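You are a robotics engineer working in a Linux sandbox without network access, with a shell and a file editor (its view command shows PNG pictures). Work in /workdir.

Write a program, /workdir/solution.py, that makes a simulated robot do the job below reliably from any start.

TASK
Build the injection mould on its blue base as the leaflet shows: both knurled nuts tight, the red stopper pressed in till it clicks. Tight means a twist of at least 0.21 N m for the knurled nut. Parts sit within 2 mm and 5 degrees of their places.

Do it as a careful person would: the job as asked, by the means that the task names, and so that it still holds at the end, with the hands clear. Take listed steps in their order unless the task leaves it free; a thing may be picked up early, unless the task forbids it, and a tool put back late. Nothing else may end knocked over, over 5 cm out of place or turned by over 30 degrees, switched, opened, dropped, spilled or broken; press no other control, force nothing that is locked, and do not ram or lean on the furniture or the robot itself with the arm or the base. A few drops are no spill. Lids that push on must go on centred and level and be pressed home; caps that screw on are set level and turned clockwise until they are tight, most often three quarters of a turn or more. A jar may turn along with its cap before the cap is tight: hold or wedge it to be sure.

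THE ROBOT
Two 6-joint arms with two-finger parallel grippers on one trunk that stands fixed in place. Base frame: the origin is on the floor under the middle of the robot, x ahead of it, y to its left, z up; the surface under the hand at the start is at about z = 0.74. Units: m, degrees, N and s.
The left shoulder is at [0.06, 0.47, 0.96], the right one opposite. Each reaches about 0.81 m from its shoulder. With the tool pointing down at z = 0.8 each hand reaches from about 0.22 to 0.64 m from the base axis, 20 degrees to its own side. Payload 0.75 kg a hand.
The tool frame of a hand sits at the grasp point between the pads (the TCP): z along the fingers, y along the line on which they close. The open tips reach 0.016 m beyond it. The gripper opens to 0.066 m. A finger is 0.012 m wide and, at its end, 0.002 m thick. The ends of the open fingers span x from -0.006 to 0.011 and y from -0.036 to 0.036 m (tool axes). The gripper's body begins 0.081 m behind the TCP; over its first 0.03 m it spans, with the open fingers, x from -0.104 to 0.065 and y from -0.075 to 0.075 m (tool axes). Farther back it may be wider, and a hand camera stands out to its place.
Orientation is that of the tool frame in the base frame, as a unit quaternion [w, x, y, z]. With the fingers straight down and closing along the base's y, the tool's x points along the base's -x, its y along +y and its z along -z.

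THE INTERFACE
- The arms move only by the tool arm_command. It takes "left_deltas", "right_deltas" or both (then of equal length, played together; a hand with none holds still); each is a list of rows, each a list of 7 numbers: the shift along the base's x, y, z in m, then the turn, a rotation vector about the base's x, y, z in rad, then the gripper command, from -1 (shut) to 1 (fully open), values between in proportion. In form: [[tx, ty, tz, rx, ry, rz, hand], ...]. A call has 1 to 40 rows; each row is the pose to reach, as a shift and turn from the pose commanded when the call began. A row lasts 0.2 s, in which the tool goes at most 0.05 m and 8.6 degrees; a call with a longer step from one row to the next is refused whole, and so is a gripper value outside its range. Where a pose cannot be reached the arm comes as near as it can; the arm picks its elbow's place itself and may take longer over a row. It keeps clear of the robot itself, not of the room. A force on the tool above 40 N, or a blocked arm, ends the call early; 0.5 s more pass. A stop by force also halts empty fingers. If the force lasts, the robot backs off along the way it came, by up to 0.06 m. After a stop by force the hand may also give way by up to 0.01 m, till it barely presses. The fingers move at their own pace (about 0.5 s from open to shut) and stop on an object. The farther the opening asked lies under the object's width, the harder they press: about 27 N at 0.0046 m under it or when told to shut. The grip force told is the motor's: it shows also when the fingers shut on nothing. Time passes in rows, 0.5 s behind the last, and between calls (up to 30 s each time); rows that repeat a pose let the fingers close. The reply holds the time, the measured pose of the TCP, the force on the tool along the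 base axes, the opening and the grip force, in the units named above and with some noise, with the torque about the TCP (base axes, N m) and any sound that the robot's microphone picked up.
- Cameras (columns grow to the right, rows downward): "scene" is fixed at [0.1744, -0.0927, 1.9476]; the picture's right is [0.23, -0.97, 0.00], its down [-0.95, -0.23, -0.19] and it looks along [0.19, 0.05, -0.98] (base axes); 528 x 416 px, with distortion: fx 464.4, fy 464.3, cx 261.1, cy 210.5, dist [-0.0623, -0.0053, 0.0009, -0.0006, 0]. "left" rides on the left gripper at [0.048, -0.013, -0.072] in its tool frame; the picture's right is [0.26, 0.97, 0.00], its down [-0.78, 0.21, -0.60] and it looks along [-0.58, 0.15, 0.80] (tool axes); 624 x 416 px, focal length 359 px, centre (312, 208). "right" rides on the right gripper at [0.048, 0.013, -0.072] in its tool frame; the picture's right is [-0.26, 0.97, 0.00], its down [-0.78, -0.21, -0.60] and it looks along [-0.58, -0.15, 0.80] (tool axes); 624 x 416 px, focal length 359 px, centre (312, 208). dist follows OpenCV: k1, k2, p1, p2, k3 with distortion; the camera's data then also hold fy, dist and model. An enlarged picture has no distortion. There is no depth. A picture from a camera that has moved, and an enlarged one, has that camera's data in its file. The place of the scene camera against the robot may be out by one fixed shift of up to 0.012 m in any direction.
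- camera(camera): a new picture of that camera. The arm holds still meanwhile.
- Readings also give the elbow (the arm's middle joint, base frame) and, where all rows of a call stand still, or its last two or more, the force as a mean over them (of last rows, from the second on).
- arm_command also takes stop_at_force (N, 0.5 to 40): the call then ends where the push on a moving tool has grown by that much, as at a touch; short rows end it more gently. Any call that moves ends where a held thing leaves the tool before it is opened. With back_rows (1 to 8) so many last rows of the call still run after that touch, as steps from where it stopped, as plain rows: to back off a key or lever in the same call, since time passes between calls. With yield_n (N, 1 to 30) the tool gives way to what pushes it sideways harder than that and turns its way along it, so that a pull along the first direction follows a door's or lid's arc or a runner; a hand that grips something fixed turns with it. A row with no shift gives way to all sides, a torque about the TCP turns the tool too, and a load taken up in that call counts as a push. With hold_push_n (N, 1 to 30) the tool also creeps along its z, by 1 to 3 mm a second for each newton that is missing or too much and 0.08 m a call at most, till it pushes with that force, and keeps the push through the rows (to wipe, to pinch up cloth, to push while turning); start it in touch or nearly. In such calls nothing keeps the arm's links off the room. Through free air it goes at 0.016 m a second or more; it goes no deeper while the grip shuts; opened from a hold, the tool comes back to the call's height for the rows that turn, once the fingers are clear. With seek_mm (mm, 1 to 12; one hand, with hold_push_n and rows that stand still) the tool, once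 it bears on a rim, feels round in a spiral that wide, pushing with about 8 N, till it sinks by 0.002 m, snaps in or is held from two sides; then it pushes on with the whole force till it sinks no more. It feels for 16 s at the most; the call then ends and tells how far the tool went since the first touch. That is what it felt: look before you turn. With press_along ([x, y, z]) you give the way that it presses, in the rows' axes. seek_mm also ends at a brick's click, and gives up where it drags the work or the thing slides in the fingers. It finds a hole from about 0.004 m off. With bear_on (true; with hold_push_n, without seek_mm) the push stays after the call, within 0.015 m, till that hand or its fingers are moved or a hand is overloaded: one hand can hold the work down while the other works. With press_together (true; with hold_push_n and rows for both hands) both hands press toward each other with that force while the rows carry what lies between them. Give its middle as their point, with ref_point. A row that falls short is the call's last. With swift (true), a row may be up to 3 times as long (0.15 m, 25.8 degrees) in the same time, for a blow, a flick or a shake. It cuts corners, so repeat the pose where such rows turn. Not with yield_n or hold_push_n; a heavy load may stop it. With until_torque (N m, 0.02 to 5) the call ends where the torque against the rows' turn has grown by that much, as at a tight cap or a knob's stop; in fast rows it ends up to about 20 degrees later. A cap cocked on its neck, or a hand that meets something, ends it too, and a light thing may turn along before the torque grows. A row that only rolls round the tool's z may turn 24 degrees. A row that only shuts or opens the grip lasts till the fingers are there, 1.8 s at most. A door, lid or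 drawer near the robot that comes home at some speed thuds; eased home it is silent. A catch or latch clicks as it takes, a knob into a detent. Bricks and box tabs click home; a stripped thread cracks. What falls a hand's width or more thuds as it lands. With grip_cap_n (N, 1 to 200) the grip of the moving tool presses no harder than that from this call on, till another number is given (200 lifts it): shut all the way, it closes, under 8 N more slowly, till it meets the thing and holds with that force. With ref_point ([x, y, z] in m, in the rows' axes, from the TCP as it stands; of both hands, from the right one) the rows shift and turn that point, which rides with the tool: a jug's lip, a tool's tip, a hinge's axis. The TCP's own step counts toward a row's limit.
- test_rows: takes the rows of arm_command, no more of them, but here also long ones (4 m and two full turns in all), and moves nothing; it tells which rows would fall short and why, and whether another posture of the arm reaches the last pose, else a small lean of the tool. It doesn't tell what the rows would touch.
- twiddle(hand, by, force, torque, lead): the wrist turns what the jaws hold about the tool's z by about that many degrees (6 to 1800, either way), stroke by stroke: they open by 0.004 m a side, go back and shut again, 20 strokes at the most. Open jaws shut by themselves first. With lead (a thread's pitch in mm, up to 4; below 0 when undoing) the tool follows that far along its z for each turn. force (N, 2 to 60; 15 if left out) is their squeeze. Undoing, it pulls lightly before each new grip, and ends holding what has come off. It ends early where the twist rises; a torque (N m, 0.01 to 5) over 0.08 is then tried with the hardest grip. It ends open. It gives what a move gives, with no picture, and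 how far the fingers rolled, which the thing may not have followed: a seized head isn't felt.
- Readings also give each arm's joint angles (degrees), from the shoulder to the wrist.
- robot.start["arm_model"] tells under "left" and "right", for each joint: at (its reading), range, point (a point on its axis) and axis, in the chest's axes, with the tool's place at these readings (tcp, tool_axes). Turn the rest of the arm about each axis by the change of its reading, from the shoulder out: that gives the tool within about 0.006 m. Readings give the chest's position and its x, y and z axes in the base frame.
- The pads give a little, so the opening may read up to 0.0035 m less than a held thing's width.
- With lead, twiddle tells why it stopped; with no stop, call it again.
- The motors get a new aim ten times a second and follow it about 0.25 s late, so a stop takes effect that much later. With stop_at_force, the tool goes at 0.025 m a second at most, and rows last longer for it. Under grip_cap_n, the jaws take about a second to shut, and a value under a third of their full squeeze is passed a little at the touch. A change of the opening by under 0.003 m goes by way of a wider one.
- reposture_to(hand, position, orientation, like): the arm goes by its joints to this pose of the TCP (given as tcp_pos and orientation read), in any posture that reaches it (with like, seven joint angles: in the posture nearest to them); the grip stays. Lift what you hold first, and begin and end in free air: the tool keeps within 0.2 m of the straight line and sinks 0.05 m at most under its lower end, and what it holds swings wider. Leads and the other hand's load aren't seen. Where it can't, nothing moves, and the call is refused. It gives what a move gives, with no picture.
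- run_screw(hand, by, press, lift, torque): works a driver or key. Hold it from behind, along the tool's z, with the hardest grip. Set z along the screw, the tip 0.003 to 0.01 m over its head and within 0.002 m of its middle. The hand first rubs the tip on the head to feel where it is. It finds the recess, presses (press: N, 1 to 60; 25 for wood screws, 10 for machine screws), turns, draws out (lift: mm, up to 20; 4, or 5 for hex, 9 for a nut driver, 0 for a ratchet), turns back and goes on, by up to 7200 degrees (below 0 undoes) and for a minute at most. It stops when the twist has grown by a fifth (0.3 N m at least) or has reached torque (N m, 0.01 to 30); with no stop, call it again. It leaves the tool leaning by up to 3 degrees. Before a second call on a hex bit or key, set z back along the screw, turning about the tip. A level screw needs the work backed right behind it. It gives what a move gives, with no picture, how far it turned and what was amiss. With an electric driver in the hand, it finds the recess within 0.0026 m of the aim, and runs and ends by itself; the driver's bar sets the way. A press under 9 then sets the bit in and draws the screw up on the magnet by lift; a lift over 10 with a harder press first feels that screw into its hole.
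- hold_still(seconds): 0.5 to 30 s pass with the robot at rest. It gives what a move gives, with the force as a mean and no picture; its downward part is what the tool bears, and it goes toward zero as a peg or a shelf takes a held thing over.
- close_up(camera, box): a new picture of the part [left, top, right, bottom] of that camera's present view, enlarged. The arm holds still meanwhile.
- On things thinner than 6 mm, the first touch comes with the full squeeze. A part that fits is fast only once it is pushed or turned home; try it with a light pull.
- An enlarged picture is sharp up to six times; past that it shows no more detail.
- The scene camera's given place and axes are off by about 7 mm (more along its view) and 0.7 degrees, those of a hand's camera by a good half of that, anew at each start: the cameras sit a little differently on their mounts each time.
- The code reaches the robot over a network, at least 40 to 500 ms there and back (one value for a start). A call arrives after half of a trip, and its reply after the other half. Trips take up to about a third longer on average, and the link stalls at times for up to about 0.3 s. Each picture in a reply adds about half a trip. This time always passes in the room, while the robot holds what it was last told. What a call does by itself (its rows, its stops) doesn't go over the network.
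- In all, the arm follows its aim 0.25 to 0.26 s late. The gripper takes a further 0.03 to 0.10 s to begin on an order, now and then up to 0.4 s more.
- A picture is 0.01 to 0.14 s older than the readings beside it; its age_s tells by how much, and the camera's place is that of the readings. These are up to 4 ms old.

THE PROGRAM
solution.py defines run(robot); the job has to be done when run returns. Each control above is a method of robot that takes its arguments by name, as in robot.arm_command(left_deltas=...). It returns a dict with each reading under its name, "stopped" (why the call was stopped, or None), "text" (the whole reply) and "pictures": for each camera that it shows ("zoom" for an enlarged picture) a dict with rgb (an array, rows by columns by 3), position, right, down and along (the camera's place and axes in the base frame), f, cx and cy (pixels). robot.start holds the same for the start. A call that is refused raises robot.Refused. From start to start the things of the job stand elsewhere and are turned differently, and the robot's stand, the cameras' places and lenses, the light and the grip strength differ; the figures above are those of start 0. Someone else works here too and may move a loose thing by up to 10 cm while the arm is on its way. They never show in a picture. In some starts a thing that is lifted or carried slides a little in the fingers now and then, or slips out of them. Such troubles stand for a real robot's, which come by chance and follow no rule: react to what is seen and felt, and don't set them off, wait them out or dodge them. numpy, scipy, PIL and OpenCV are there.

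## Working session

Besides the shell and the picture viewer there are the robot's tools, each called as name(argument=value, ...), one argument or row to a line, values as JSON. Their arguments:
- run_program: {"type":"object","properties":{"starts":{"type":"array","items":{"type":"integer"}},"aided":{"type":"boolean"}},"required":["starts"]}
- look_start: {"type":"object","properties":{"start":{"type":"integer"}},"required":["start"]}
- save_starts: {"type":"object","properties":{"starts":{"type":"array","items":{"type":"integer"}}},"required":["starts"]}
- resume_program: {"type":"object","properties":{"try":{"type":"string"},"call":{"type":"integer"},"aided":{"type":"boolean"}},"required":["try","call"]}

Start 0 reads:
time_s: 0.0
left_tcp_pos: [0.346, 0.0709, 1.0136]
left_orientation: [-0.006, 0.002, 1.0, 0.01]
left_ft_force: [0.1, -0.9, 0.1]
left_moment: [0.04, 0.01, 0.01]
left_grip_width: 0.0661
left_grasp_force: 0.1
left_joint angles: [54.4, 28.6, 0.0, 57.9, 0.0, 94.8, 54.1]
left_elbow: [0.174, 0.311, 1.1952]
right_tcp_pos: [0.3399, -0.2423, 1.0506]
right_orientation: [-0.009, -0.002, 1.0, -0.006]
right_ft_force: [-0.1, 0.0, 0.1]
right_moment: [-0.03, 0.02, 0.05]
right_grip_width: 0.0661
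right_grasp_force: 0.1
right_joint angles: [39.1, 1.1, 0.0, 90.6, 0.1, 89.6, 38.8]
right_elbow: [0.111, -0.429, 1.259]
chest position: [0.0001, 0.0, 0.9599]
chest axes: [[1.0, 0.0, 0.0], [0.0, 1.0, 0.0], [0.0, 0.0, 1.0]]
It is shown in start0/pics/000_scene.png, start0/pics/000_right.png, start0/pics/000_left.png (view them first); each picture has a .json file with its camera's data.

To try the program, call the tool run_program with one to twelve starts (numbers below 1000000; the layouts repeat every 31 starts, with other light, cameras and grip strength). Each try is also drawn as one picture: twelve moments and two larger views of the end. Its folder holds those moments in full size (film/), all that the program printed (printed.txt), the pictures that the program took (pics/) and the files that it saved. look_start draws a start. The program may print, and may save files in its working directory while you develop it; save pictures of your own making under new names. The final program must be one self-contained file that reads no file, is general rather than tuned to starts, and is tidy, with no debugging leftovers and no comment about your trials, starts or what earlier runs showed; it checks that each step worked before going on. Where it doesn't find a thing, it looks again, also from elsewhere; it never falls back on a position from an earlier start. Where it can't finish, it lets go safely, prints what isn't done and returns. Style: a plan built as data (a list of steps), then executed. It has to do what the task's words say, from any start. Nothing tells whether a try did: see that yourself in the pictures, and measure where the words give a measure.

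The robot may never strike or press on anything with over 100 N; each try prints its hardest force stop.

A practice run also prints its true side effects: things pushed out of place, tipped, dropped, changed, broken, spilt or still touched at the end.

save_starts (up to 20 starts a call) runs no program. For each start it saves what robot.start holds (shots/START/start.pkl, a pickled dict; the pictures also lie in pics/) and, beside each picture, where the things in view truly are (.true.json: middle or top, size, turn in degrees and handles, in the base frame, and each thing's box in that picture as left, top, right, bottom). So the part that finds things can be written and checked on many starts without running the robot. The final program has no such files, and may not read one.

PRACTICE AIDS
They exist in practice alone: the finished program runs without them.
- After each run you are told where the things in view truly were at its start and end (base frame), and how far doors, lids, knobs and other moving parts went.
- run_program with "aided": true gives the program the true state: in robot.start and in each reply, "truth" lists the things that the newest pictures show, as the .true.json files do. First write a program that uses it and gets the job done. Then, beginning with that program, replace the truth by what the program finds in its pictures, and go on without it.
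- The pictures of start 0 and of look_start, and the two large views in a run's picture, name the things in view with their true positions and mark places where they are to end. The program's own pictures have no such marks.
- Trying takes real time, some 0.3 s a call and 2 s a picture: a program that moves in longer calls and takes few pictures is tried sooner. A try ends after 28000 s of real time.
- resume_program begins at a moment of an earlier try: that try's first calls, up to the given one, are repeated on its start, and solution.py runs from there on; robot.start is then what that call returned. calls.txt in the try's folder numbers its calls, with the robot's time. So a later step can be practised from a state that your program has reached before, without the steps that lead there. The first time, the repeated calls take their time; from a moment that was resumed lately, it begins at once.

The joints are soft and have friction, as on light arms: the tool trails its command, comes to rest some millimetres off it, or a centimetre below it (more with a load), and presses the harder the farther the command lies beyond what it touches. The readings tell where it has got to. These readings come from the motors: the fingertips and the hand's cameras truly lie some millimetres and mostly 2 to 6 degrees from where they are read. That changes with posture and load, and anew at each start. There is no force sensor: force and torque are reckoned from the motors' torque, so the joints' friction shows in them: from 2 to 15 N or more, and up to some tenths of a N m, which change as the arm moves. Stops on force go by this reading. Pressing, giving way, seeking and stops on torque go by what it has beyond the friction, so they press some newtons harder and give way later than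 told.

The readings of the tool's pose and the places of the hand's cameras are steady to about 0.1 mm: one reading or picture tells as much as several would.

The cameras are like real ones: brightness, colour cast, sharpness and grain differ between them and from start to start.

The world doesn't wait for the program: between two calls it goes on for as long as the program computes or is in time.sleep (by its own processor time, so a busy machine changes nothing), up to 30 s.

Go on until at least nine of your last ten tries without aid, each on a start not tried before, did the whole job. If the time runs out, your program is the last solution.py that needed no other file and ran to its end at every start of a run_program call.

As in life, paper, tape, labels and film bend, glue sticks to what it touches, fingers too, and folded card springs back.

```bash
cd /workdir; ls -laR . | head -50; cat start0/pics/*.json; nproc; python3 -V
```

```text
.:
total 16
drwxr-xr-x  4 agent agent 4096 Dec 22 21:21 .
drwxr-xr-x 22 root  root  4096 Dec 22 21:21 ..
drwxr-xr-x  2 agent agent 4096 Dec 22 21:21 pics
drwxr-xr-x  3 agent agent 4096 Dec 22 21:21 start0

./pics:
total 8
drwxr-xr-x 2 agent agent 4096 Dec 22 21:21 .
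drwxr-xr-x 4 agent agent 4096 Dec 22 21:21 ..

./start0:
total 12
drwxr-xr-x 3 agent agent 4096 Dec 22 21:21 .
drwxr-xr-x 4 agent agent 4096 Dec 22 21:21 ..
drwxr-xr-x 2 agent agent 4096 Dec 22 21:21 pics

./start0/pics:
total 1020
drwxr-xr-x 2 agent agent   4096 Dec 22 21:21 .
drwxr-xr-x 3 agent agent   4096 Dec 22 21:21 ..
-rw-r--r-- 1 agent agent    197 Jan  1  1970 000_left.json
-rw-r--r-- 1 agent agent 357829 Jan  1  1970 000_left.png
-rw-r--r-- 1 agent agent    200 Jan  1  1970 000_right.json
-rw-r--r-- 1 agent agent 326994 Jan  1  1970 000_right.png
-rw-r--r-- 1 agent agent    278 Jan  1  1970 000_scene.json
-rw-r--r-- 1 agent agent 335184 Jan  1  1970 000_scene.png
{"position": [0.2975, 0.0576, 1.0852], "right": [-0.2523, 0.9674, 0.0218], "down": [0.7837, 0.1911, 0.591], "along": [0.5676, 0.1662, -0.8064], "f": 359.1, "cx": 312.0, "cy": 208.0, "age_s": 0.066}{"position": [0.2927, -0.2286, 1.1242], "right": [0.2514, 0.9677, -0.0153], "down": [0.7866, -0.1951, 0.5859], "along": [0.564, -0.1593, -0.8102], "f": 359.1, "cx": 312.0, "cy": 208.0, "age_s": 0.078}{"position": [0.1744, -0.0927, 1.9476], "right": [0.2348, -0.972, 0.0], "down": [-0.9534, -0.2303, -0.1947], "along": [0.1893, 0.0457, -0.9809], "f": 464.4, "cx": 261.1, "cy": 210.5, "fy": 464.3, "dist": [-0.0623, -0.0053, 0.0009, -0.0006, 0], "model": "radial", "age_s": 0.076}2
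Python 3.13.15
```

View /workdir/start0/pics/000_scene.png

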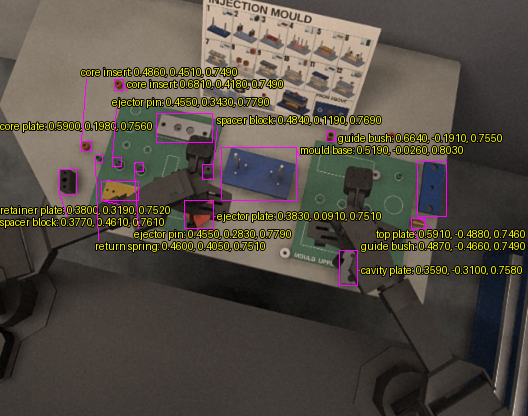

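View /workdir/start0/pics/000_right.png

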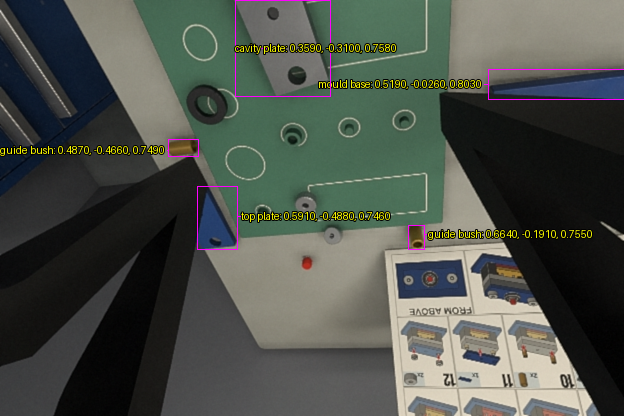

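View /workdir/start0/pics/000_left.png

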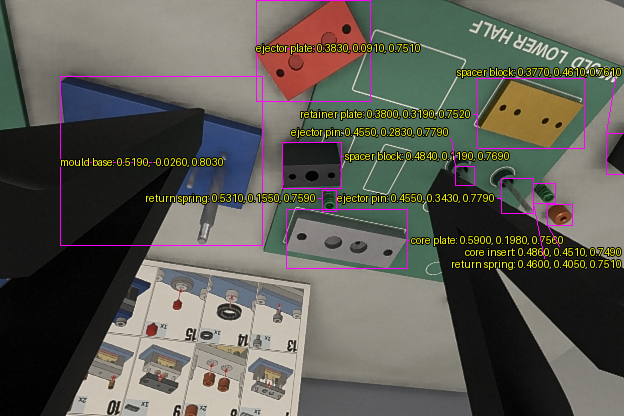

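save_starts(
  starts=[0,1,2,3,4,5,6,7,8,9,10,11,12,13,14,15,16,17,18,19],
)

```text
shots/0: start.pkl, pics/000_scene.true.json, pics/000_right.true.json, pics/000_left.true.json
shots/1: start.pkl, pics/000_scene.true.json, pics/000_right.true.json, pics/000_left.true.json
shots/2: start.pkl, pics/000_scene.true.json, pics/000_right.true.json, pics/000_left.true.json
shots/3: start.pkl, pics/000_scene.true.json, pics/000_right.true.json, pics/000_left.true.json
shots/4: start.pkl, pics/000_scene.true.json, pics/000_right.true.json, pics/000_left.true.json
shots/5: start.pkl, pics/000_scene.true.json, pics/000_right.true.json, pics/000_left.true.json
shots/6: start.pkl, pics/000_scene.true.json, pics/000_right.true.json, pics/000_left.true.json
shots/7: start.pkl, pics/000_scene.true.json, pics/000_right.true.json, pics/000_left.true.json
shots/8: start.pkl, pics/000_scene.true.json, pics/000_right.true.json, pics/000_left.true.json
shots/9: start.pkl, pics/000_scene.true.json, pics/000_right.true.json, pics/000_left.true.json
shots/10: start.pkl, pics/000_scene.true.json, pics/000_right.true.json, pics/000_left.true.json
shots/11: start.pkl, pics/000_scene.true.json, pics/000_right.true.json, pics/000_left.true.json
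shots/12: start.pkl, pics/000_scene.true.json, pics/000_right.true.json, pics/000_left.true.json
shots/13: start.pkl, pics/000_scene.true.json, pics/000_right.true.json, pics/000_left.true.json
shots/14: start.pkl, pics/000_scene.true.json, pics/000_right.true.json, pics/000_left.true.json
shots/15: start.pkl, pics/000_scene.true.json, pics/000_right.true.json, pics/000_left.true.json
shots/16: start.pkl, pics/000_scene.true.json, pics/000_right.true.json, pics/000_left.true.json
shots/17: start.pkl, pics/000_scene.true.json, pics/000_right.true.json, pics/000_left.true.json
shots/18: start.pkl, pics/000_scene.true.json, pics/000_right.true.json, pics/000_left.true.json
shots/19: start.pkl, pics/000_scene.true.json, pics/000_right.true.json, pics/000_left.true.json
```

```bash
cd /workdir; ls -R shots/0; cat shots/0/pics/*scene*.true.json; pip list 2>/dev/null; free -g
```

```text
shots/0:
pics
start.pkl

shots/0/pics:
000_left.json
000_left.png
000_left.true.json
000_right.json
000_right.png
000_right.true.json
000_scene.json
000_scene.png
000_scene.true.json
{"time_s": 0.0, "things": [{"name": "mould base", "centre": [0.519, -0.026, 0.803], "size": [0.18, 0.1, 0.126], "yaw": -92.0, "tilt": 0, "foot_top_z": [0.74, 0.866], "box": [221, 147, 296, 200]}, {"name": "ejector plate", "centre": [0.383, 0.091, 0.751], "size": [0.086, 0.05, 0.01], "yaw": 140.0, "tilt": 8, "foot_top_z": [0.74, 0.763], "box": [184, 200, 213, 228]}, {"name": "retainer plate", "centre": [0.38, 0.319, 0.752], "size": [0.086, 0.05, 0.009], "yaw": -90.0, "tilt": 0, "foot_top_z": [0.748, 0.757], "box": [101, 181, 138, 200]}, {"name": "core plate", "centre": [0.59, 0.198, 0.756], "size": [0.142, 0.056, 0.016], "yaw": -90.0, "tilt": 0, "foot_top_z": [0.748, 0.764], "box": [156, 113, 212, 142]}, {"name":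 "cavity plate", "centre": [0.359, -0.31, 0.758], "size": [0.142, 0.056, 0.02], "yaw": 9.0, "tilt": 0, "foot_top_z": [0.748, 0.768], "box": [339, 250, 357, 285]}, {"name": "top plate", "centre": [0.591, -0.488, 0.746], "size": [0.142, 0.056, 0.012], "yaw": -178.0, "tilt": 0, "foot_top_z": [0.74, 0.752], "box": [417, 161, 446, 216]}, {"name": "spacer block", "centre": [0.484, 0.119, 0.769], "size": [0.026, 0.056, 0.043], "yaw": -163.0, "tilt": 0, "foot_top_z": [0.748, 0.791], "box": [202, 164, 213, 179]}, {"name": "ejector pin", "centre": [0.455, 0.343, 0.779], "size": [0.012, 0.012, 0.063], "yaw": -90.0, "tilt": 0, "foot_top_z": [0.748, 0.811], "box": [112, 157, 121, 166]}, {"name": "return spring", "centre": [0.531, 0.155, 0.759], "size": [0.014, 0.014, 0.023], "yaw": -46.0, "tilt": 0, "foot_top_z": [0.748, 0.771]}, {"name": "core insert", "centre": [0.486, 0.451, 0.749], "size": [0.022, 0.021, 0.018], "yaw": -25.0, "tilt": 0, "foot_top_z": [0.74, 0.758], "box": [81, 141, 91, 151]}, {"name": "guide bush", "centre": [0.487, -0.466, 0.749], "size": [0.018, 0.017, 0.031], "yaw": 179.0, "tilt": 90, "foot_top_z": [0.74, 0.757], "box": [411, 218, 425, 228]}, {"name": "spacer block", "centre": [0.377, 0.461, 0.761], "size": [0.026, 0.056, 0.043], "yaw": 106.0, "tilt": 0, "foot_top_z": [0.74, 0.783], "box": [59, 169, 76, 194]}, {"name": "ejector pin", "centre": [0.455, 0.283, 0.779], "size": [0.012, 0.012, 0.063], "yaw": -90.0, "tilt": 0, "foot_top_z": [0.748, 0.811], "box": [134, 162, 143, 171]}, {"name": "return spring", "centre": [0.46, 0.405, 0.751], "size": [0.014, 0.014, 0.023], "yaw": -112.0, "tilt": 0, "foot_top_z": [0.74, 0.763], "box": [95, 155, 102, 162]}, {"name": "core insert", "centre": [0.681, 0.418, 0.749], "size": [0.022, 0.021, 0.018], "yaw": -166.0, "tilt": 0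, "foot_top_z": [0.74, 0.758], "box": [114, 79, 123, 90]}, {"name": "guide bush", "centre": [0.664, -0.191, 0.755], "size": [0.018, 0.017, 0.031], "yaw": 69.0, "tilt": 0, "foot_top_z": [0.74, 0.771], "box": [326, 131, 334, 141]}]}               total        used        free      shared  buff/cache   available
Mem:               3           0           3           0           0           3
Swap:              0           0           0
```

save_starts(
  starts=[20,21,22,23,24,25,26,27,28,29,30],
)

```text
shots/20: start.pkl, pics/000_scene.true.json, pics/000_right.true.json, pics/000_left.true.json
shots/21: start.pkl, pics/000_scene.true.json, pics/000_right.true.json, pics/000_left.true.json
shots/22: start.pkl, pics/000_scene.true.json, pics/000_right.true.json, pics/000_left.true.json
shots/23: start.pkl, pics/000_scene.true.json, pics/000_right.true.json, pics/000_left.true.json
shots/24: start.pkl, pics/000_scene.true.json, pics/000_right.true.json, pics/000_left.true.json
shots/25: start.pkl, pics/000_scene.true.json, pics/000_right.true.json, pics/000_left.true.json
shots/26: start.pkl, pics/000_scene.true.json, pics/000_right.true.json, pics/000_left.true.json
shots/27: start.pkl, pics/000_scene.true.json, pics/000_right.true.json, pics/000_left.true.json
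shots/28: start.pkl, pics/000_scene.true.json, pics/000_right.true.json, pics/000_left.true.json
shots/29: start.pkl, pics/000_scene.true.json, pics/000_right.true.json, pics/000_left.true.json
shots/30: start.pkl, pics/000_scene.true.json, pics/000_right.true.json, pics/000_left.true.json
```

```bash
cd /workdir; python3 -c "
import pickle,numpy as np
s=pickle.load(open('shots/0/start.pkl','rb'))
for k,v in s.items():
    if k=='pictures':
        for c,p in v.items(): print(c,{a:(b if a!='rgb' else b.shape) for a,b in p.items()})
    elif k!='text': print(k,repr(v))
import cv2,scipy,PIL
print(cv2.__version__,scipy.__version__,np.__version__)
import pkgutil
print([m.name for m in pkgutil.iter_modules() if 'site-packages' in str(m.module_finder)])
"; which gcc g++ cc clang; cat shots/0/pics/*right*.true.json; lscpu | grep -E "Model name|Flags" | cut -c1-1500
```

```text
stopped None
time_s 0.0
left_tcp_pos [0.346, 0.0709, 1.0136]
left_orientation [-0.006, 0.002, 1.0, 0.01]
left_ft_force [0.1, -0.9, 0.1]
left_moment [0.04, 0.01, 0.01]
left_grip_width 0.0661
left_grasp_force 0.1
left_joint angles [54.4, 28.6, 0.0, 57.9, 0.0, 94.8, 54.1]
left_elbow [0.174, 0.311, 1.1952]
right_tcp_pos [0.3399, -0.2423, 1.0506]
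right_orientation [-0.009, -0.002, 1.0, -0.006]
right_ft_force [-0.1, 0.0, 0.1]
right_moment [-0.03, 0.02, 0.05]
right_grip_width 0.0661
right_grasp_force 0.1
right_joint angles [39.1, 1.1, 0.0, 90.6, 0.1, 89.6, 38.8]
right_elbow [0.111, -0.429, 1.259]
chest position [0.0001, 0.0, 0.9599]
chest axes [[1.0, 0.0, 0.0], [0.0, 1.0, 0.0], [0.0, 0.0, 1.0]]
scene {'position': array([ 0.1744, -0.0927,  1.9476]), 'right': array([ 0.2348, -0.972 ,  0.    ]), 'down': array([-0.9534, -0.2303, -0.1947]), 'along': array([ 0.1893,  0.0457, -0.9809]), 'f': 464.4, 'cx': 261.1, 'cy': 210.5, 'fy': 464.3, 'dist': array([-0.0623, -0.0053,  0.0009, -0.0006,  0.    ]), 'model': 'radial', 'age_s': 0.076, 'rgb': (416, 528, 3)}
right {'position': array([ 0.2927, -0.2286,  1.1242]), 'right': array([ 0.2514,  0.9677, -0.0153]), 'down': array([ 0.7866, -0.1951,  0.5859]), 'along': array([ 0.564 , -0.1593, -0.8102]), 'f': 359.1, 'cx': 312.0, 'cy': 208.0, 'age_s': 0.078, 'rgb': (416, 624, 3)}
left {'position': array([0.2975, 0.0576, 1.0852]), 'right': array([-0.2523,  0.9674,  0.0218]), 'down': array([0.7837, 0.1911, 0.591 ]), 'along': array([ 0.5676,  0.1662, -0.8064]), 'f': 359.1, 'cx': 312.0, 'cy': 208.0, 'age_s': 0.066, 'rgb': (416, 624, 3)}
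arm_model {'left': {'at': [54.39, 28.61, 0.0, 57.89, -0.02, 94.82, 54.11], 'range': [[-175.0, 175.0], [-104.0, 70.0], [0.0, 0.0], [2.0, 178.0], [-175.0, 175.0], [-105.0, 126.0], [-175.0, 175.0]], 'point': [[0.06, 0.47, -0.048], [0.06, 0.47, 0.0], [0.06, 0.47, 0.0], [0.1741, 0.3107, 0.2348], [0.2903, 0.1484, 0.247], [0.3484, 0.0672, 0.2532], [0.3471, 0.0692, 0.1484]], 'axis': [[0.0, 0.0, -1.0], [0.813, 0.5822, 0.0], [0.0, 0.0, 0.0], [0.813, 0.5822, 0.0], [-0.5811, 0.8115, -0.061], [0.813, 0.5822, 0.0004], [0.0131, -0.019, 0.9997]], 'slides': [False, False, False, False, False, False, False], 'tcp': [0.3459, 0.071, 0.0535], 'tool_axes': [[-0.9999, 0.0039, 0.0124], [0.0042, 0.9998, 0.019], [-0.0123, 0.019, -0.9997]]}, 'right': {'at': [39.08, 1.08, 0.0, 90.56, 0.11, 89.56, 38.8], 'range': [[-175.0, 175.0], [-104.0, 70.0], [0.0, 0.0], [2.0, 178.0], [-175.0, 175.0], [-105.0, 126.0], [-175.0, 175.0]], 'point': [[0.06, -0.47, -0.048], [0.06, -0.47, 0.0], [0.06, -0.47, 0.0], [0.1106, -0.4289, 0.2988], [0.2658, -0.3029, 0.2931], [0.3434, -0.2398, 0.2902], [0.3416, -0.2411, 0.1855]], 'axis': [[0.0, 0.0, 1.0], [-0.6304, 0.7763, 0.0], [0.0, 0.0, 0.0], [-0.6304, 0.7763, 0.0], [0.7759, 0.6302, -0.0286], [-0.6304, 0.7763, 0.002], [-0.0176, -0.0117, -0.9998]], 'slides': [False, False, False, False, False, False, False], 'tcp': [0.34, -0.2422, 0.0905], 'tool_axes': [[-0.9999, -0.004, 0.0168], [-0.0042, 0.9999, -0.0116], [-0.0168, -0.0117, -0.9998]]}}
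4.12.0 1.16.1 2.3.5
['OpenGL', 'PIL', 'absl', 'etils', 'fsspec', 'glfw', 'importlib_resources', 'mujoco', 'numpy', 'scipy', 'typing_extensions', 'zipp']
{"time_s": 0.0, "things": [{"name": "mould base", "centre": [0.519, -0.026, 0.803], "size": [0.18, 0.1, 0.126], "yaw": -92.0, "tilt": 0, "foot_top_z": [0.74, 0.866], "box": [488, 69, 624, 99]}, {"name": "ejector plate", "centre": [0.383, 0.091, 0.751], "size": [0.086, 0.05, 0.01], "yaw": 140.0, "tilt": 8, "foot_top_z": [0.74, 0.763]}, {"name": "retainer plate", "centre": [0.38, 0.319, 0.752], "size": [0.086, 0.05, 0.009], "yaw": -90.0, "tilt": 0, "foot_top_z": [0.748, 0.757]}, {"name": "core plate", "centre": [0.59, 0.198, 0.756], "size": [0.142, 0.056, 0.016], "yaw": -90.0, "tilt": 0, "foot_top_z": [0.748, 0.764]}, {"name": "cavity plate", "centre": [0.359, -0.31, 0.758], "size": [0.142, 0.056, 0.02], "yaw": 9.0, "tilt": 0, "foot_top_z": [0.748, 0.768], "box": [235, 0, 330, 96]}, {"name": "top plate", "centre": [0.591, -0.488, 0.746], "size": [0.142, 0.056, 0.012], "yaw": -178.0, "tilt": 0, "foot_top_z": [0.74, 0.752], "box": [197, 186, 237, 249]}, {"name": "spacer block", "centre": [0.484, 0.119, 0.769], "size": [0.026, 0.056, 0.043], "yaw": -163.0, "tilt": 0, "foot_top_z": [0.748, 0.791]}, {"name": "ejector pin", "centre": [0.455, 0.343, 0.779], "size": [0.012, 0.012, 0.063], "yaw": -90.0, "tilt": 0, "foot_top_z": [0.748, 0.811]}, {"name": "return spring", "centre": [0.531, 0.155, 0.759], "size": [0.014, 0.014, 0.023], "yaw": -46.0, "tilt": 0, "foot_top_z": [0.748, 0.771]}, {"name": "core insert", "centre": [0.486, 0.451, 0.749], "size": [0.022, 0.021, 0.018], "yaw": -25.0, "tilt": 0, "foot_top_z": [0.74, 0.758]}, {"name": "guide bush", "centre": [0.487, -0.466, 0.749], "size": [0.018, 0.017, 0.031], "yaw": 179.0, "tilt":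 90, "foot_top_z": [0.74, 0.757], "box": [168, 139, 198, 156]}, {"name": "spacer block", "centre": [0.377, 0.461, 0.761], "size": [0.026, 0.056, 0.043], "yaw": 106.0, "tilt": 0, "foot_top_z": [0.74, 0.783]}, {"name": "ejector pin", "centre": [0.455, 0.283, 0.779], "size": [0.012, 0.012, 0.063], "yaw": -90.0, "tilt": 0, "foot_top_z": [0.748, 0.811]}, {"name": "return spring", "centre": [0.46, 0.405, 0.751], "size": [0.014, 0.014, 0.023], "yaw": -112.0, "tilt": 0, "foot_top_z": [0.74, 0.763]}, {"name": "core insert", "centre": [0.681, 0.418, 0.749], "size": [0.022, 0.021, 0.018], "yaw": -166.0, "tilt": 0, "foot_top_z": [0.74, 0.758]}, {"name": "guide bush", "centre": [0.664, -0.191, 0.755], "size": [0.018, 0.017, 0.031], "yaw": 69.0, "tilt": 0, "foot_top_z": [0.74, 0.771], "box": [408, 225, 424, 249]}]}which: no gcc in (/usr/local/sbin:/usr/local/bin:/usr/sbin:/usr/bin:/sbin:/bin)
which: no g++ in (/usr/local/sbin:/usr/local/bin:/usr/sbin:/usr/bin:/sbin:/bin)
which: no cc in (/usr/local/sbin:/usr/local/bin:/usr/sbin:/usr/bin:/sbin:/bin)
which: no clang in (/usr/local/sbin:/usr/local/bin:/usr/sbin:/usr/bin:/sbin:/bin)
bash: lscpu: command not found
```

```bash
cd /workdir; cat > solution.py <<'EOF'
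import numpy as np, pickle, time
from PIL import Image
def run(robot):
    print(robot.start['text'])
    print([a for a in dir(robot) if not a.startswith('_')])
    out=[]
    for i,b in enumerate([[190,0,290,75],[280,0,385,80],[185,45,285,125],[275,55,375,135],[210,130,310,210]]):
        r=robot.close_up(camera='scene',box=b)
        p=r['pictures']['zoom']
        print(r['text'], {k:(v if k!='rgb' else v.shape) for k,v in p.items()})
        out.append(r)
    print(r.keys())
    pickle.dump(out,open('zz.pkl','wb'))
EOF
```

```text
(no output)
```

run_program(
  starts=[0],
  aided=true,
)

```text
start 0: the program ran to its end; ended at 1 s after 5 calls; force stops 0; side effects: none; picture: runs/003_start0/film.png
truly, at the start (base frame, m): mould base middle [0.519, -0.026, 0.803], turned -92.0 degrees; ejector plate middle [0.383, 0.091, 0.751], turned 140.0 degrees; retainer plate middle [0.38, 0.319, 0.752], turned -90.0 degrees; core plate middle [0.59, 0.198, 0.756], turned -90.0 degrees; cavity plate middle [0.359, -0.31, 0.758], turned 9.0 degrees; top plate middle [0.591, -0.488, 0.746], turned -178.0 degrees; spacer block middle [0.484, 0.119, 0.769], turned -163.0 degrees; ejector pin middle [0.455, 0.343, 0.779], turned -90.0 degrees; return spring middle [0.531, 0.155, 0.759], turned -46.0 degrees; core insert middle [0.486, 0.451, 0.749], turned -25.0 degrees; guide bush middle [0.487, -0.466, 0.749], turned 179.0 degrees; spacer block middle [0.377, 0.461, 0.761], turned 106.0 degrees; ejector pin middle [0.455, 0.283, 0.779], turned -90.0 degrees; return spring middle [0.46, 0.405, 0.751], turned -112.0 degrees; core insert middle [0.681, 0.418, 0.749], turned -166.0 degrees; guide bush middle [0.664, -0.191, 0.755], turned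 69.0 degrees
truly, at the end (base frame, m): mould base middle [0.519, -0.026, 0.803], turned -92.0 degrees; ejector plate middle [0.383, 0.091, 0.751], turned 140.0 degrees; retainer plate middle [0.38, 0.319, 0.752], turned -90.0 degrees; core plate middle [0.59, 0.198, 0.756], turned -90.0 degrees; cavity plate middle [0.359, -0.31, 0.758], turned 9.0 degrees; top plate middle [0.591, -0.488, 0.746], turned -178.0 degrees; spacer block middle [0.484, 0.119, 0.769], turned -163.0 degrees; ejector pin middle [0.455, 0.343, 0.779], turned -90.0 degrees; return spring middle [0.531, 0.155, 0.759], turned -46.0 degrees; core insert middle [0.486, 0.451, 0.749], turned -25.0 degrees; guide bush middle [0.487, -0.466, 0.749], turned 179.0 degrees; spacer block middle [0.377, 0.461, 0.761], turned 106.0 degrees; ejector pin middle [0.455, 0.283, 0.779], turned -90.0 degrees; return spring middle [0.46, 0.405, 0.751], turned -112.0 degrees; core insert middle [0.681, 0.418, 0.749], turned -166.0 degrees; guide bush middle [0.664, -0.191, 0.755], turned 69.0 degrees
time_s: 0.0
left_tcp_pos: [0.346, 0.0709, 1.0136]
left_orientation: [-0.006, 0.002, 1.0, 0.01]
left_ft_force: [0.1, -0.9, 0.1]
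left_moment: [0.04, 0.01, 0.01]
left_grip_width: 0.0661
left_grasp_force: 0.1
left_joint angles: [54.4, 28.6, 0.0, 57.9, 0.0, 94.8, 54.1]
left_elbow: [0.174, 0.311, 1.1952]
right_tcp_pos: [0.3399, -0.2423, 1.0506]
right_orientation: [-0.009, -0.002, 1.0, -0.006]
right_ft_force: [-0.1, 0.0, 0.1]
right_moment: [-0.03, 0.02, 0.05]
right_grip_width: 0.0661
right_grasp_force: 0.1
right_joint angles: [39.1, 1.1, 0.0, 90.6, 0.1, 89.6, 38.8]
right_elbow: [0.111, -0.429, 1.259]
chest position: [0.0001, 0.0, 0.9599]
chest axes: [[1.0, 0.0, 0.0], [0.0, 1.0, 0.0], [0.0, 0.0, 1.0]]
['Refused', 'start']
5.20 times; it has an f, cx and cy of its own {'position': array([ 0.1744, -0.0927,  1.9476]), 'right': array([ 0.2348, -0.972 ,  0.    ]), 'down': array([-0.9534, -0.2303, -0.1947]), 'along': array([ 0.1893,  0.0457, -0.9809]), 'f': 2415.9, 'cx': 375.2, 'cy': 1120.7, 'age_s': 0.079, 'rgb': (419, 528, 3)}
4.91 times; it has an f, cx and cy of its own {'position': array([ 0.1744, -0.0927,  1.9476]), 'right': array([ 0.2348, -0.972 ,  0.    ]), 'down': array([-0.9534, -0.2303, -0.1947]), 'along': array([ 0.1893,  0.0457, -0.9809]), 'f': 2281.3, 'cx': -93.4, 'cy': 1059.4, 'age_s': 0.089, 'rgb': (419, 528, 3)}
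5.13 times; it has an f, cx and cy of its own {'position': array([ 0.1744, -0.0927,  1.9476]), 'right': array([ 0.2348, -0.972 ,  0.    ]), 'down': array([-0.9534, -0.2303, -0.1947]), 'along': array([ 0.1893,  0.0457, -0.9809]), 'f': 2380.7, 'cx': 399.0, 'cy': 858.1, 'age_s': 0.088, 'rgb': (419, 528, 3)}
5.11 times; it has an f, cx and cy of its own {'position': array([ 0.1744, -0.0927,  1.9476]), 'right': array([ 0.2348, -0.972 ,  0.    ]), 'down': array([-0.9534, -0.2303, -0.1947]), 'along': array([ 0.1893,  0.0457, -0.9809]), 'f': 2373.3, 'cx': -66.5, 'cy': 805.0, 'age_s': 0.098, 'rgb': (419, 528, 3)}
5.21 times; it has an f, cx and cy of its own {'position': array([ 0.1744, -0.0927,  1.9476]), 'right': array([ 0.2348, -0.972 ,  0.    ]), 'down': array([-0.9534, -0.2303, -0.1947]), 'along': array([ 0.1893,  0.0457, -0.9809]), 'f': 2421.4, 'cx': 269.7, 'cy': 421.1, 'age_s': 0.098, 'rgb': (419, 528, 3)}
dict_keys(['stopped', 'text', '5.21 times; it has an f, cx and cy of its own', 'truth', 'pictures'])
```

```bash
cd /workdir; ls -R runs/003_start0; cat > mont.py <<'EOF'
import sys
from PIL import Image
def mont(files,out,cols=2,scale=1.0):
    ims=[Image.open(f).convert('RGB') if isinstance(f,str) else Image.fromarray(f) for f in files]
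    if scale!=1: ims=[i.resize((int(i.width*scale),int(i.height*scale)),Image.LANCZOS) for i in ims]
    w=max(i.width for i in ims);h=max(i.height for i in ims)
    rows=(len(ims)+cols-1)//cols
    M=Image.new('RGB',(w*cols,h*rows))
    for k,i in enumerate(ims): M.paste(i,((k%cols)*w,(k//cols)*h))
    M.save(out)
if __name__=='__main__':
    mont(sys.argv[4:],sys.argv[1],int(sys.argv[2]),float(sys.argv[3]))
EOF
python3 mont.py /tmp/m.png 2 1.5 $(ls runs/003_start0/pics/*zoom.png | head -4)
```

```text
runs/003_start0:
calls.txt
film
film.png
pics
printed.txt
solution.py
zz.pkl

runs/003_start0/film:
00_0s.png
01_0s.png
02_0s.png
03_0s.png
04_0s.png
05_0s.png
06_1s.png
07_1s.png
08_1s.png
09_1s.png
10_1s.png
11_1s.png

runs/003_start0/pics:
000_left.json
000_left.png
000_right.json
000_right.png
000_scene.json
000_scene.png
001_zoom.json
001_zoom.png
002_zoom.json
002_zoom.png
003_zoom.json
003_zoom.png
004_zoom.json
004_zoom.png
005_zoom.json
005_zoom.png
```

View /tmp/m.png

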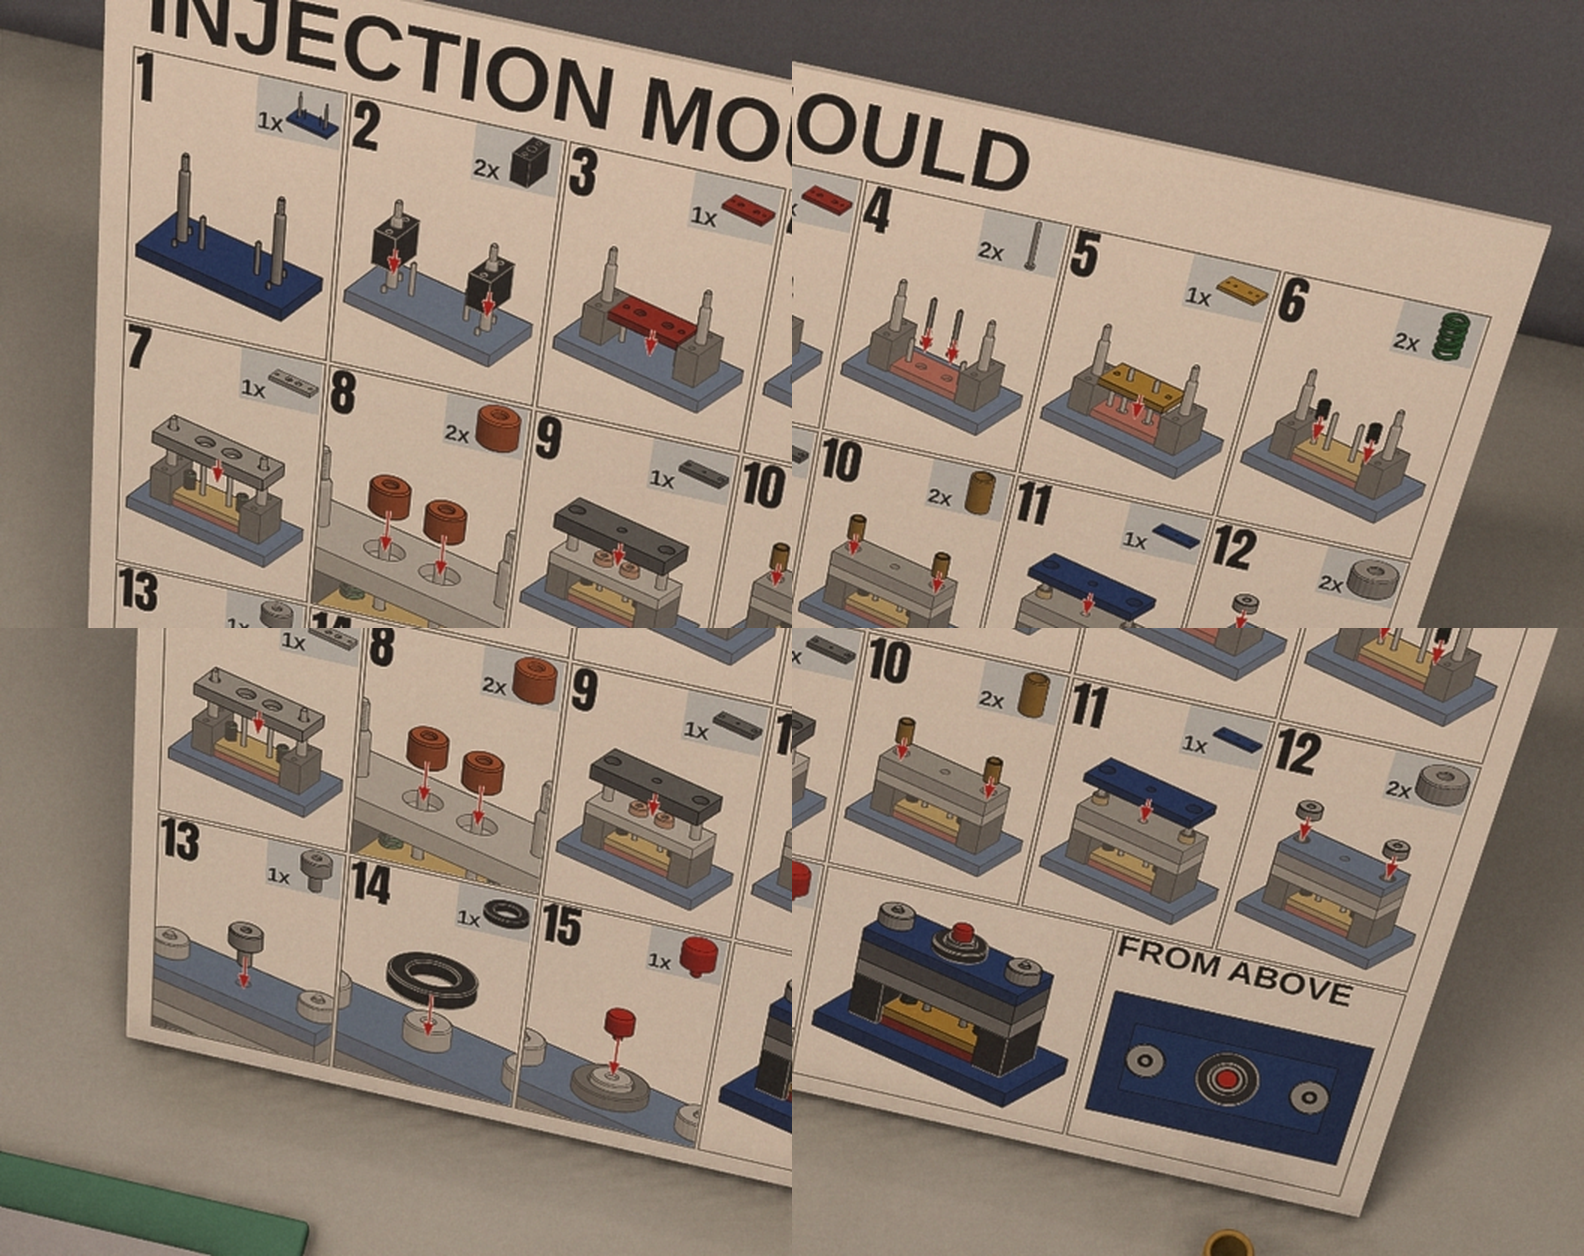

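```bash
cd /workdir; cat > lay.py <<'EOF'
import json,numpy as np,collections,pickle
D=collections.defaultdict(list)
for s in range(31):
    t=json.load(open(f'shots/{s}/pics/000_scene.true.json'))['things']
    st=pickle.load(open(f'shots/{s}/start.pkl','rb'))
    p=st['pictures']['scene']
    b=t[0]
    print(s,len(t),b['centre'],b['yaw'],b['foot_top_z'][0],'cam',p['position'].round(2),p['right'].round(2)[:2],p['f'],[(x['name'],x['tilt']) for x in t if x['tilt']>2])
    for x in t: D[x['name']].append(x['centre']+x['size']+[x['tilt']])
for k,v in D.items():
    v=np.array(v); print(k,len(v),v.min(0),v.max(0))
EOF
python3 lay.py
```

```text
0 16 [0.519, -0.026, 0.803] -92.0 0.74 cam [ 0.17 -0.09  1.95] [ 0.23 -0.97] 464.4 [('ejector plate', 8), ('guide bush', 90)]
1 16 [0.518, -0.015, 0.803] -84.0 0.74 cam [0.22 0.82 1.48] [-0.97 -0.24] 394.3 [('ejector plate', 8), ('spacer block', 9)]
2 16 [0.566, -0.035, 0.803] -90.0 0.74 cam [0.09 0.   2.18] [-0.14 -0.99] 530.9 [('top plate', 4)]
3 16 [0.514, -0.025, 0.803] -90.0 0.74 cam [0.05 0.73 1.96] [-0.9  -0.44] 530.9 [('top plate', 6)]
4 16 [0.538, -0.133, 0.803] -106.0 0.74 cam [0.17 0.65 1.56] [-0.91 -0.41] 464.1 [('core insert', 28), ('guide bush', 90), ('spacer block', 90)]
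5 16 [0.484, -0.08, 0.803] -85.0 0.74 cam [0.06 0.62 1.55] [-0.9  -0.44] 400.8 [('top plate', 5)]
6 16 [0.501, -0.068, 0.803] -76.0 0.74 cam [-0.43 -1.04  2.06] [ 0.72 -0.69] 530.9 [('ejector plate', 5)]
7 16 [0.526, -0.138, 0.803] -90.0 0.74 cam [0.   0.8  1.78] [-0.9  -0.43] 530.9 [('spacer block', 17)]
8 16 [0.511, -0.036, 0.803] -92.0 0.74 cam [ 0.13 -0.79  1.42] [ 0.9  -0.44] 405.4 [('core insert', 90)]
9 16 [0.547, -0.04, 0.803] -86.0 0.74 cam [0.19 0.73 1.44] [-0.87 -0.5 ] 411.3 [('spacer block', 61), ('guide bush', 90)]
10 16 [0.561, 0.035, 0.803] -94.0 0.74 cam [ 0.31 -0.61  1.66] [ 0.95 -0.32] 398.0 [('retainer plate', 6), ('guide bush', 90)]
11 16 [0.521, -0.013, 0.803] -87.0 0.74 cam [0.07 0.93 1.77] [-0.91 -0.41] 498.0 [('cavity plate', 7), ('top plate', 6), ('guide bush', 90)]
12 16 [0.5, -0.007, 0.803] -93.0 0.74 cam [ 0.16 -0.02  1.87] [ 0.04 -1.  ] 475.6 [('ejector plate', 11), ('core insert', 31)]
13 16 [0.519, -0.031, 0.803] -86.0 0.74 cam [0.11 0.57 1.62] [-0.89 -0.46] 432.4 [('top plate', 4), ('return spring', 90), ('core insert', 90)]
14 16 [0.507, 0.059, 0.803] -93.0 0.74 cam [0.05 1.16 1.7 ] [-0.9  -0.43] 520.0 [('retainer plate', 5)]
15 16 [0.435, 0.015, 0.803] -101.0 0.74 cam [0.12 0.89 1.47] [-0.91 -0.42] 432.0 [('ejector plate', 10), ('cavity plate', 9), ('return spring', 90)]
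16 16 [0.551, 0.035, 0.803] -89.0 0.74 cam [0.12 0.77 1.51] [-0.86 -0.51] 424.6 [('top plate', 6), ('spacer block', 90)]
17 16 [0.438, -0.136, 0.803] -90.0 0.74 cam [-0.28 -0.71  1.97] [ 0.63 -0.78] 530.9 []
18 16 [0.552, 0.025, 0.803] -94.0 0.74 cam [0.22 0.82 1.41] [-0.93 -0.37] 424.2 [('top plate', 5), ('core insert', 90)]
19 16 [0.55, -0.066, 0.803] -92.0 0.74 cam [0.29 0.77 1.46] [-0.97 -0.23] 433.9 [('top plate', 9), ('spacer block', 14)]
20 16 [0.568, -0.082, 0.803] -87.0 0.74 cam [ 0.23 -0.26  1.84] [ 0.57 -0.82] 494.3 [('ejector plate', 8)]
21 16 [0.461, 0.006, 0.803] -87.0 0.74 cam [ 0.16 -0.58  1.71] [ 0.92 -0.4 ] 481.3 [('core insert', 90)]
22 16 [0.487, -0.028, 0.803] -94.0 0.74 cam [0.16 0.67 1.54] [-0.92 -0.4 ] 403.7 []
23 16 [0.443, -0.082, 0.803] -96.0 0.74 cam [0.16 0.5  1.72] [-0.93 -0.38] 457.2 [('spacer block', 10), ('return spring', 90), ('guide bush', 90)]
24 16 [0.508, 0.088, 0.803] -82.0 0.74 cam [0.1  0.57 1.74] [-0.88 -0.48] 445.9 [('cavity plate', 14), ('guide bush', 90)]
25 16 [0.486, -0.057, 0.803] -91.0 0.74 cam [0.01 0.84 1.8 ] [-0.89 -0.45] 530.9 [('ejector plate', 7), ('retainer plate', 7)]
26 16 [0.547, 0.014, 0.803] -105.0 0.74 cam [0.12 0.66 1.58] [-0.89 -0.47] 433.3 []
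27 16 [0.523, 0.015, 0.803] -87.0 0.74 cam [0.06 1.08 1.65] [-0.92 -0.39] 530.9 [('top plate', 13)]
28 16 [0.566, 0.091, 0.803] -83.0 0.74 cam [0.02 1.12 1.63] [-0.92 -0.4 ] 530.9 [('return spring', 90)]
29 16 [0.494, 0.067, 0.803] -77.0 0.74 cam [0.03 0.81 1.44] [-0.76 -0.65] 468.2 []
30 16 [0.565, 0.023, 0.803] -90.0 0.74 cam [ 0.35 -0.76  1.57] [ 0.98 -0.18] 415.7 [('return spring', 90), ('spacer block', 11)]
mould base 31 [ 0.435 -0.138  0.803  0.18   0.1    0.126  0.   ] [0.568 0.091 0.803 0.18  0.1   0.126 0.   ]
ejector plate 31 [ 0.302 -0.073  0.745  0.086  0.05   0.01   0.   ] [4.43e-01 2.85e-01 7.53e-01 8.60e-02 5.00e-02 1.00e-02 1.10e+01]
retainer plate 31 [0.335 0.22  0.744 0.086 0.05  0.009 0.   ] [0.486 0.533 0.752 0.086 0.05  0.009 7.   ]
core plate 31 [0.545 0.1   0.756 0.142 0.056 0.016 0.   ] [0.645 0.3   0.756 0.142 0.056 0.016 0.   ]
cavity plate 31 [ 0.316 -0.473  0.754  0.142  0.056  0.02   0.   ] [ 0.622 -0.112  0.758  0.142  0.056  0.02  14.   ]
top plate 31 [ 0.437 -0.488  0.746  0.142  0.056  0.012  0.   ] [ 7.35e-01 -1.50e-01  7.54e-01  1.42e-01  5.60e-02  1.20e-02  1.30e+01]
spacer block 62 [ 0.277 -0.088  0.753  0.026  0.056  0.043  0.   ] [7.36e-01 4.75e-01 7.69e-01 2.60e-02 5.60e-02 4.30e-02 9.00e+01]
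ejector pin 59 [0.41  0.185 0.779 0.012 0.012 0.063 0.   ] [0.51  0.445 0.779 0.012 0.012 0.063 0.   ]
return spring 61 [ 0.314 -0.026  0.746  0.014  0.014  0.023  0.   ] [7.60e-01 5.19e-01 7.59e-01 1.40e-02 1.40e-02 2.30e-02 9.00e+01]
core insert 62 [0.279 0.051 0.749 0.022 0.021 0.018 0.   ] [7.55e-01 5.59e-01 7.57e-01 2.20e-02 2.10e-02 1.80e-02 9.00e+01]
guide bush 62 [ 0.289 -0.568  0.749  0.018  0.017  0.031  0.   ] [7.20e-01 8.10e-02 7.63e-01 1.80e-02 1.70e-02 3.10e-02 9.00e+01]
sprue bush 3 [ 0.282 -0.408  0.756  0.024  0.023  0.032  0.   ] [ 0.618 -0.159  0.764  0.024  0.023  0.032  0.   ]
locating ring 1 [ 0.654 -0.387  0.753  0.044  0.042  0.01   0.   ] [ 0.654 -0.387  0.753  0.044  0.042  0.01   0.   ]
```

```bash
cd /workdir; python3 mont.py /tmp/m.png 3 1 shots/{1,2,3,4,5,6,7,8,9}/pics/000_scene.png
```

```text
(no output)
```

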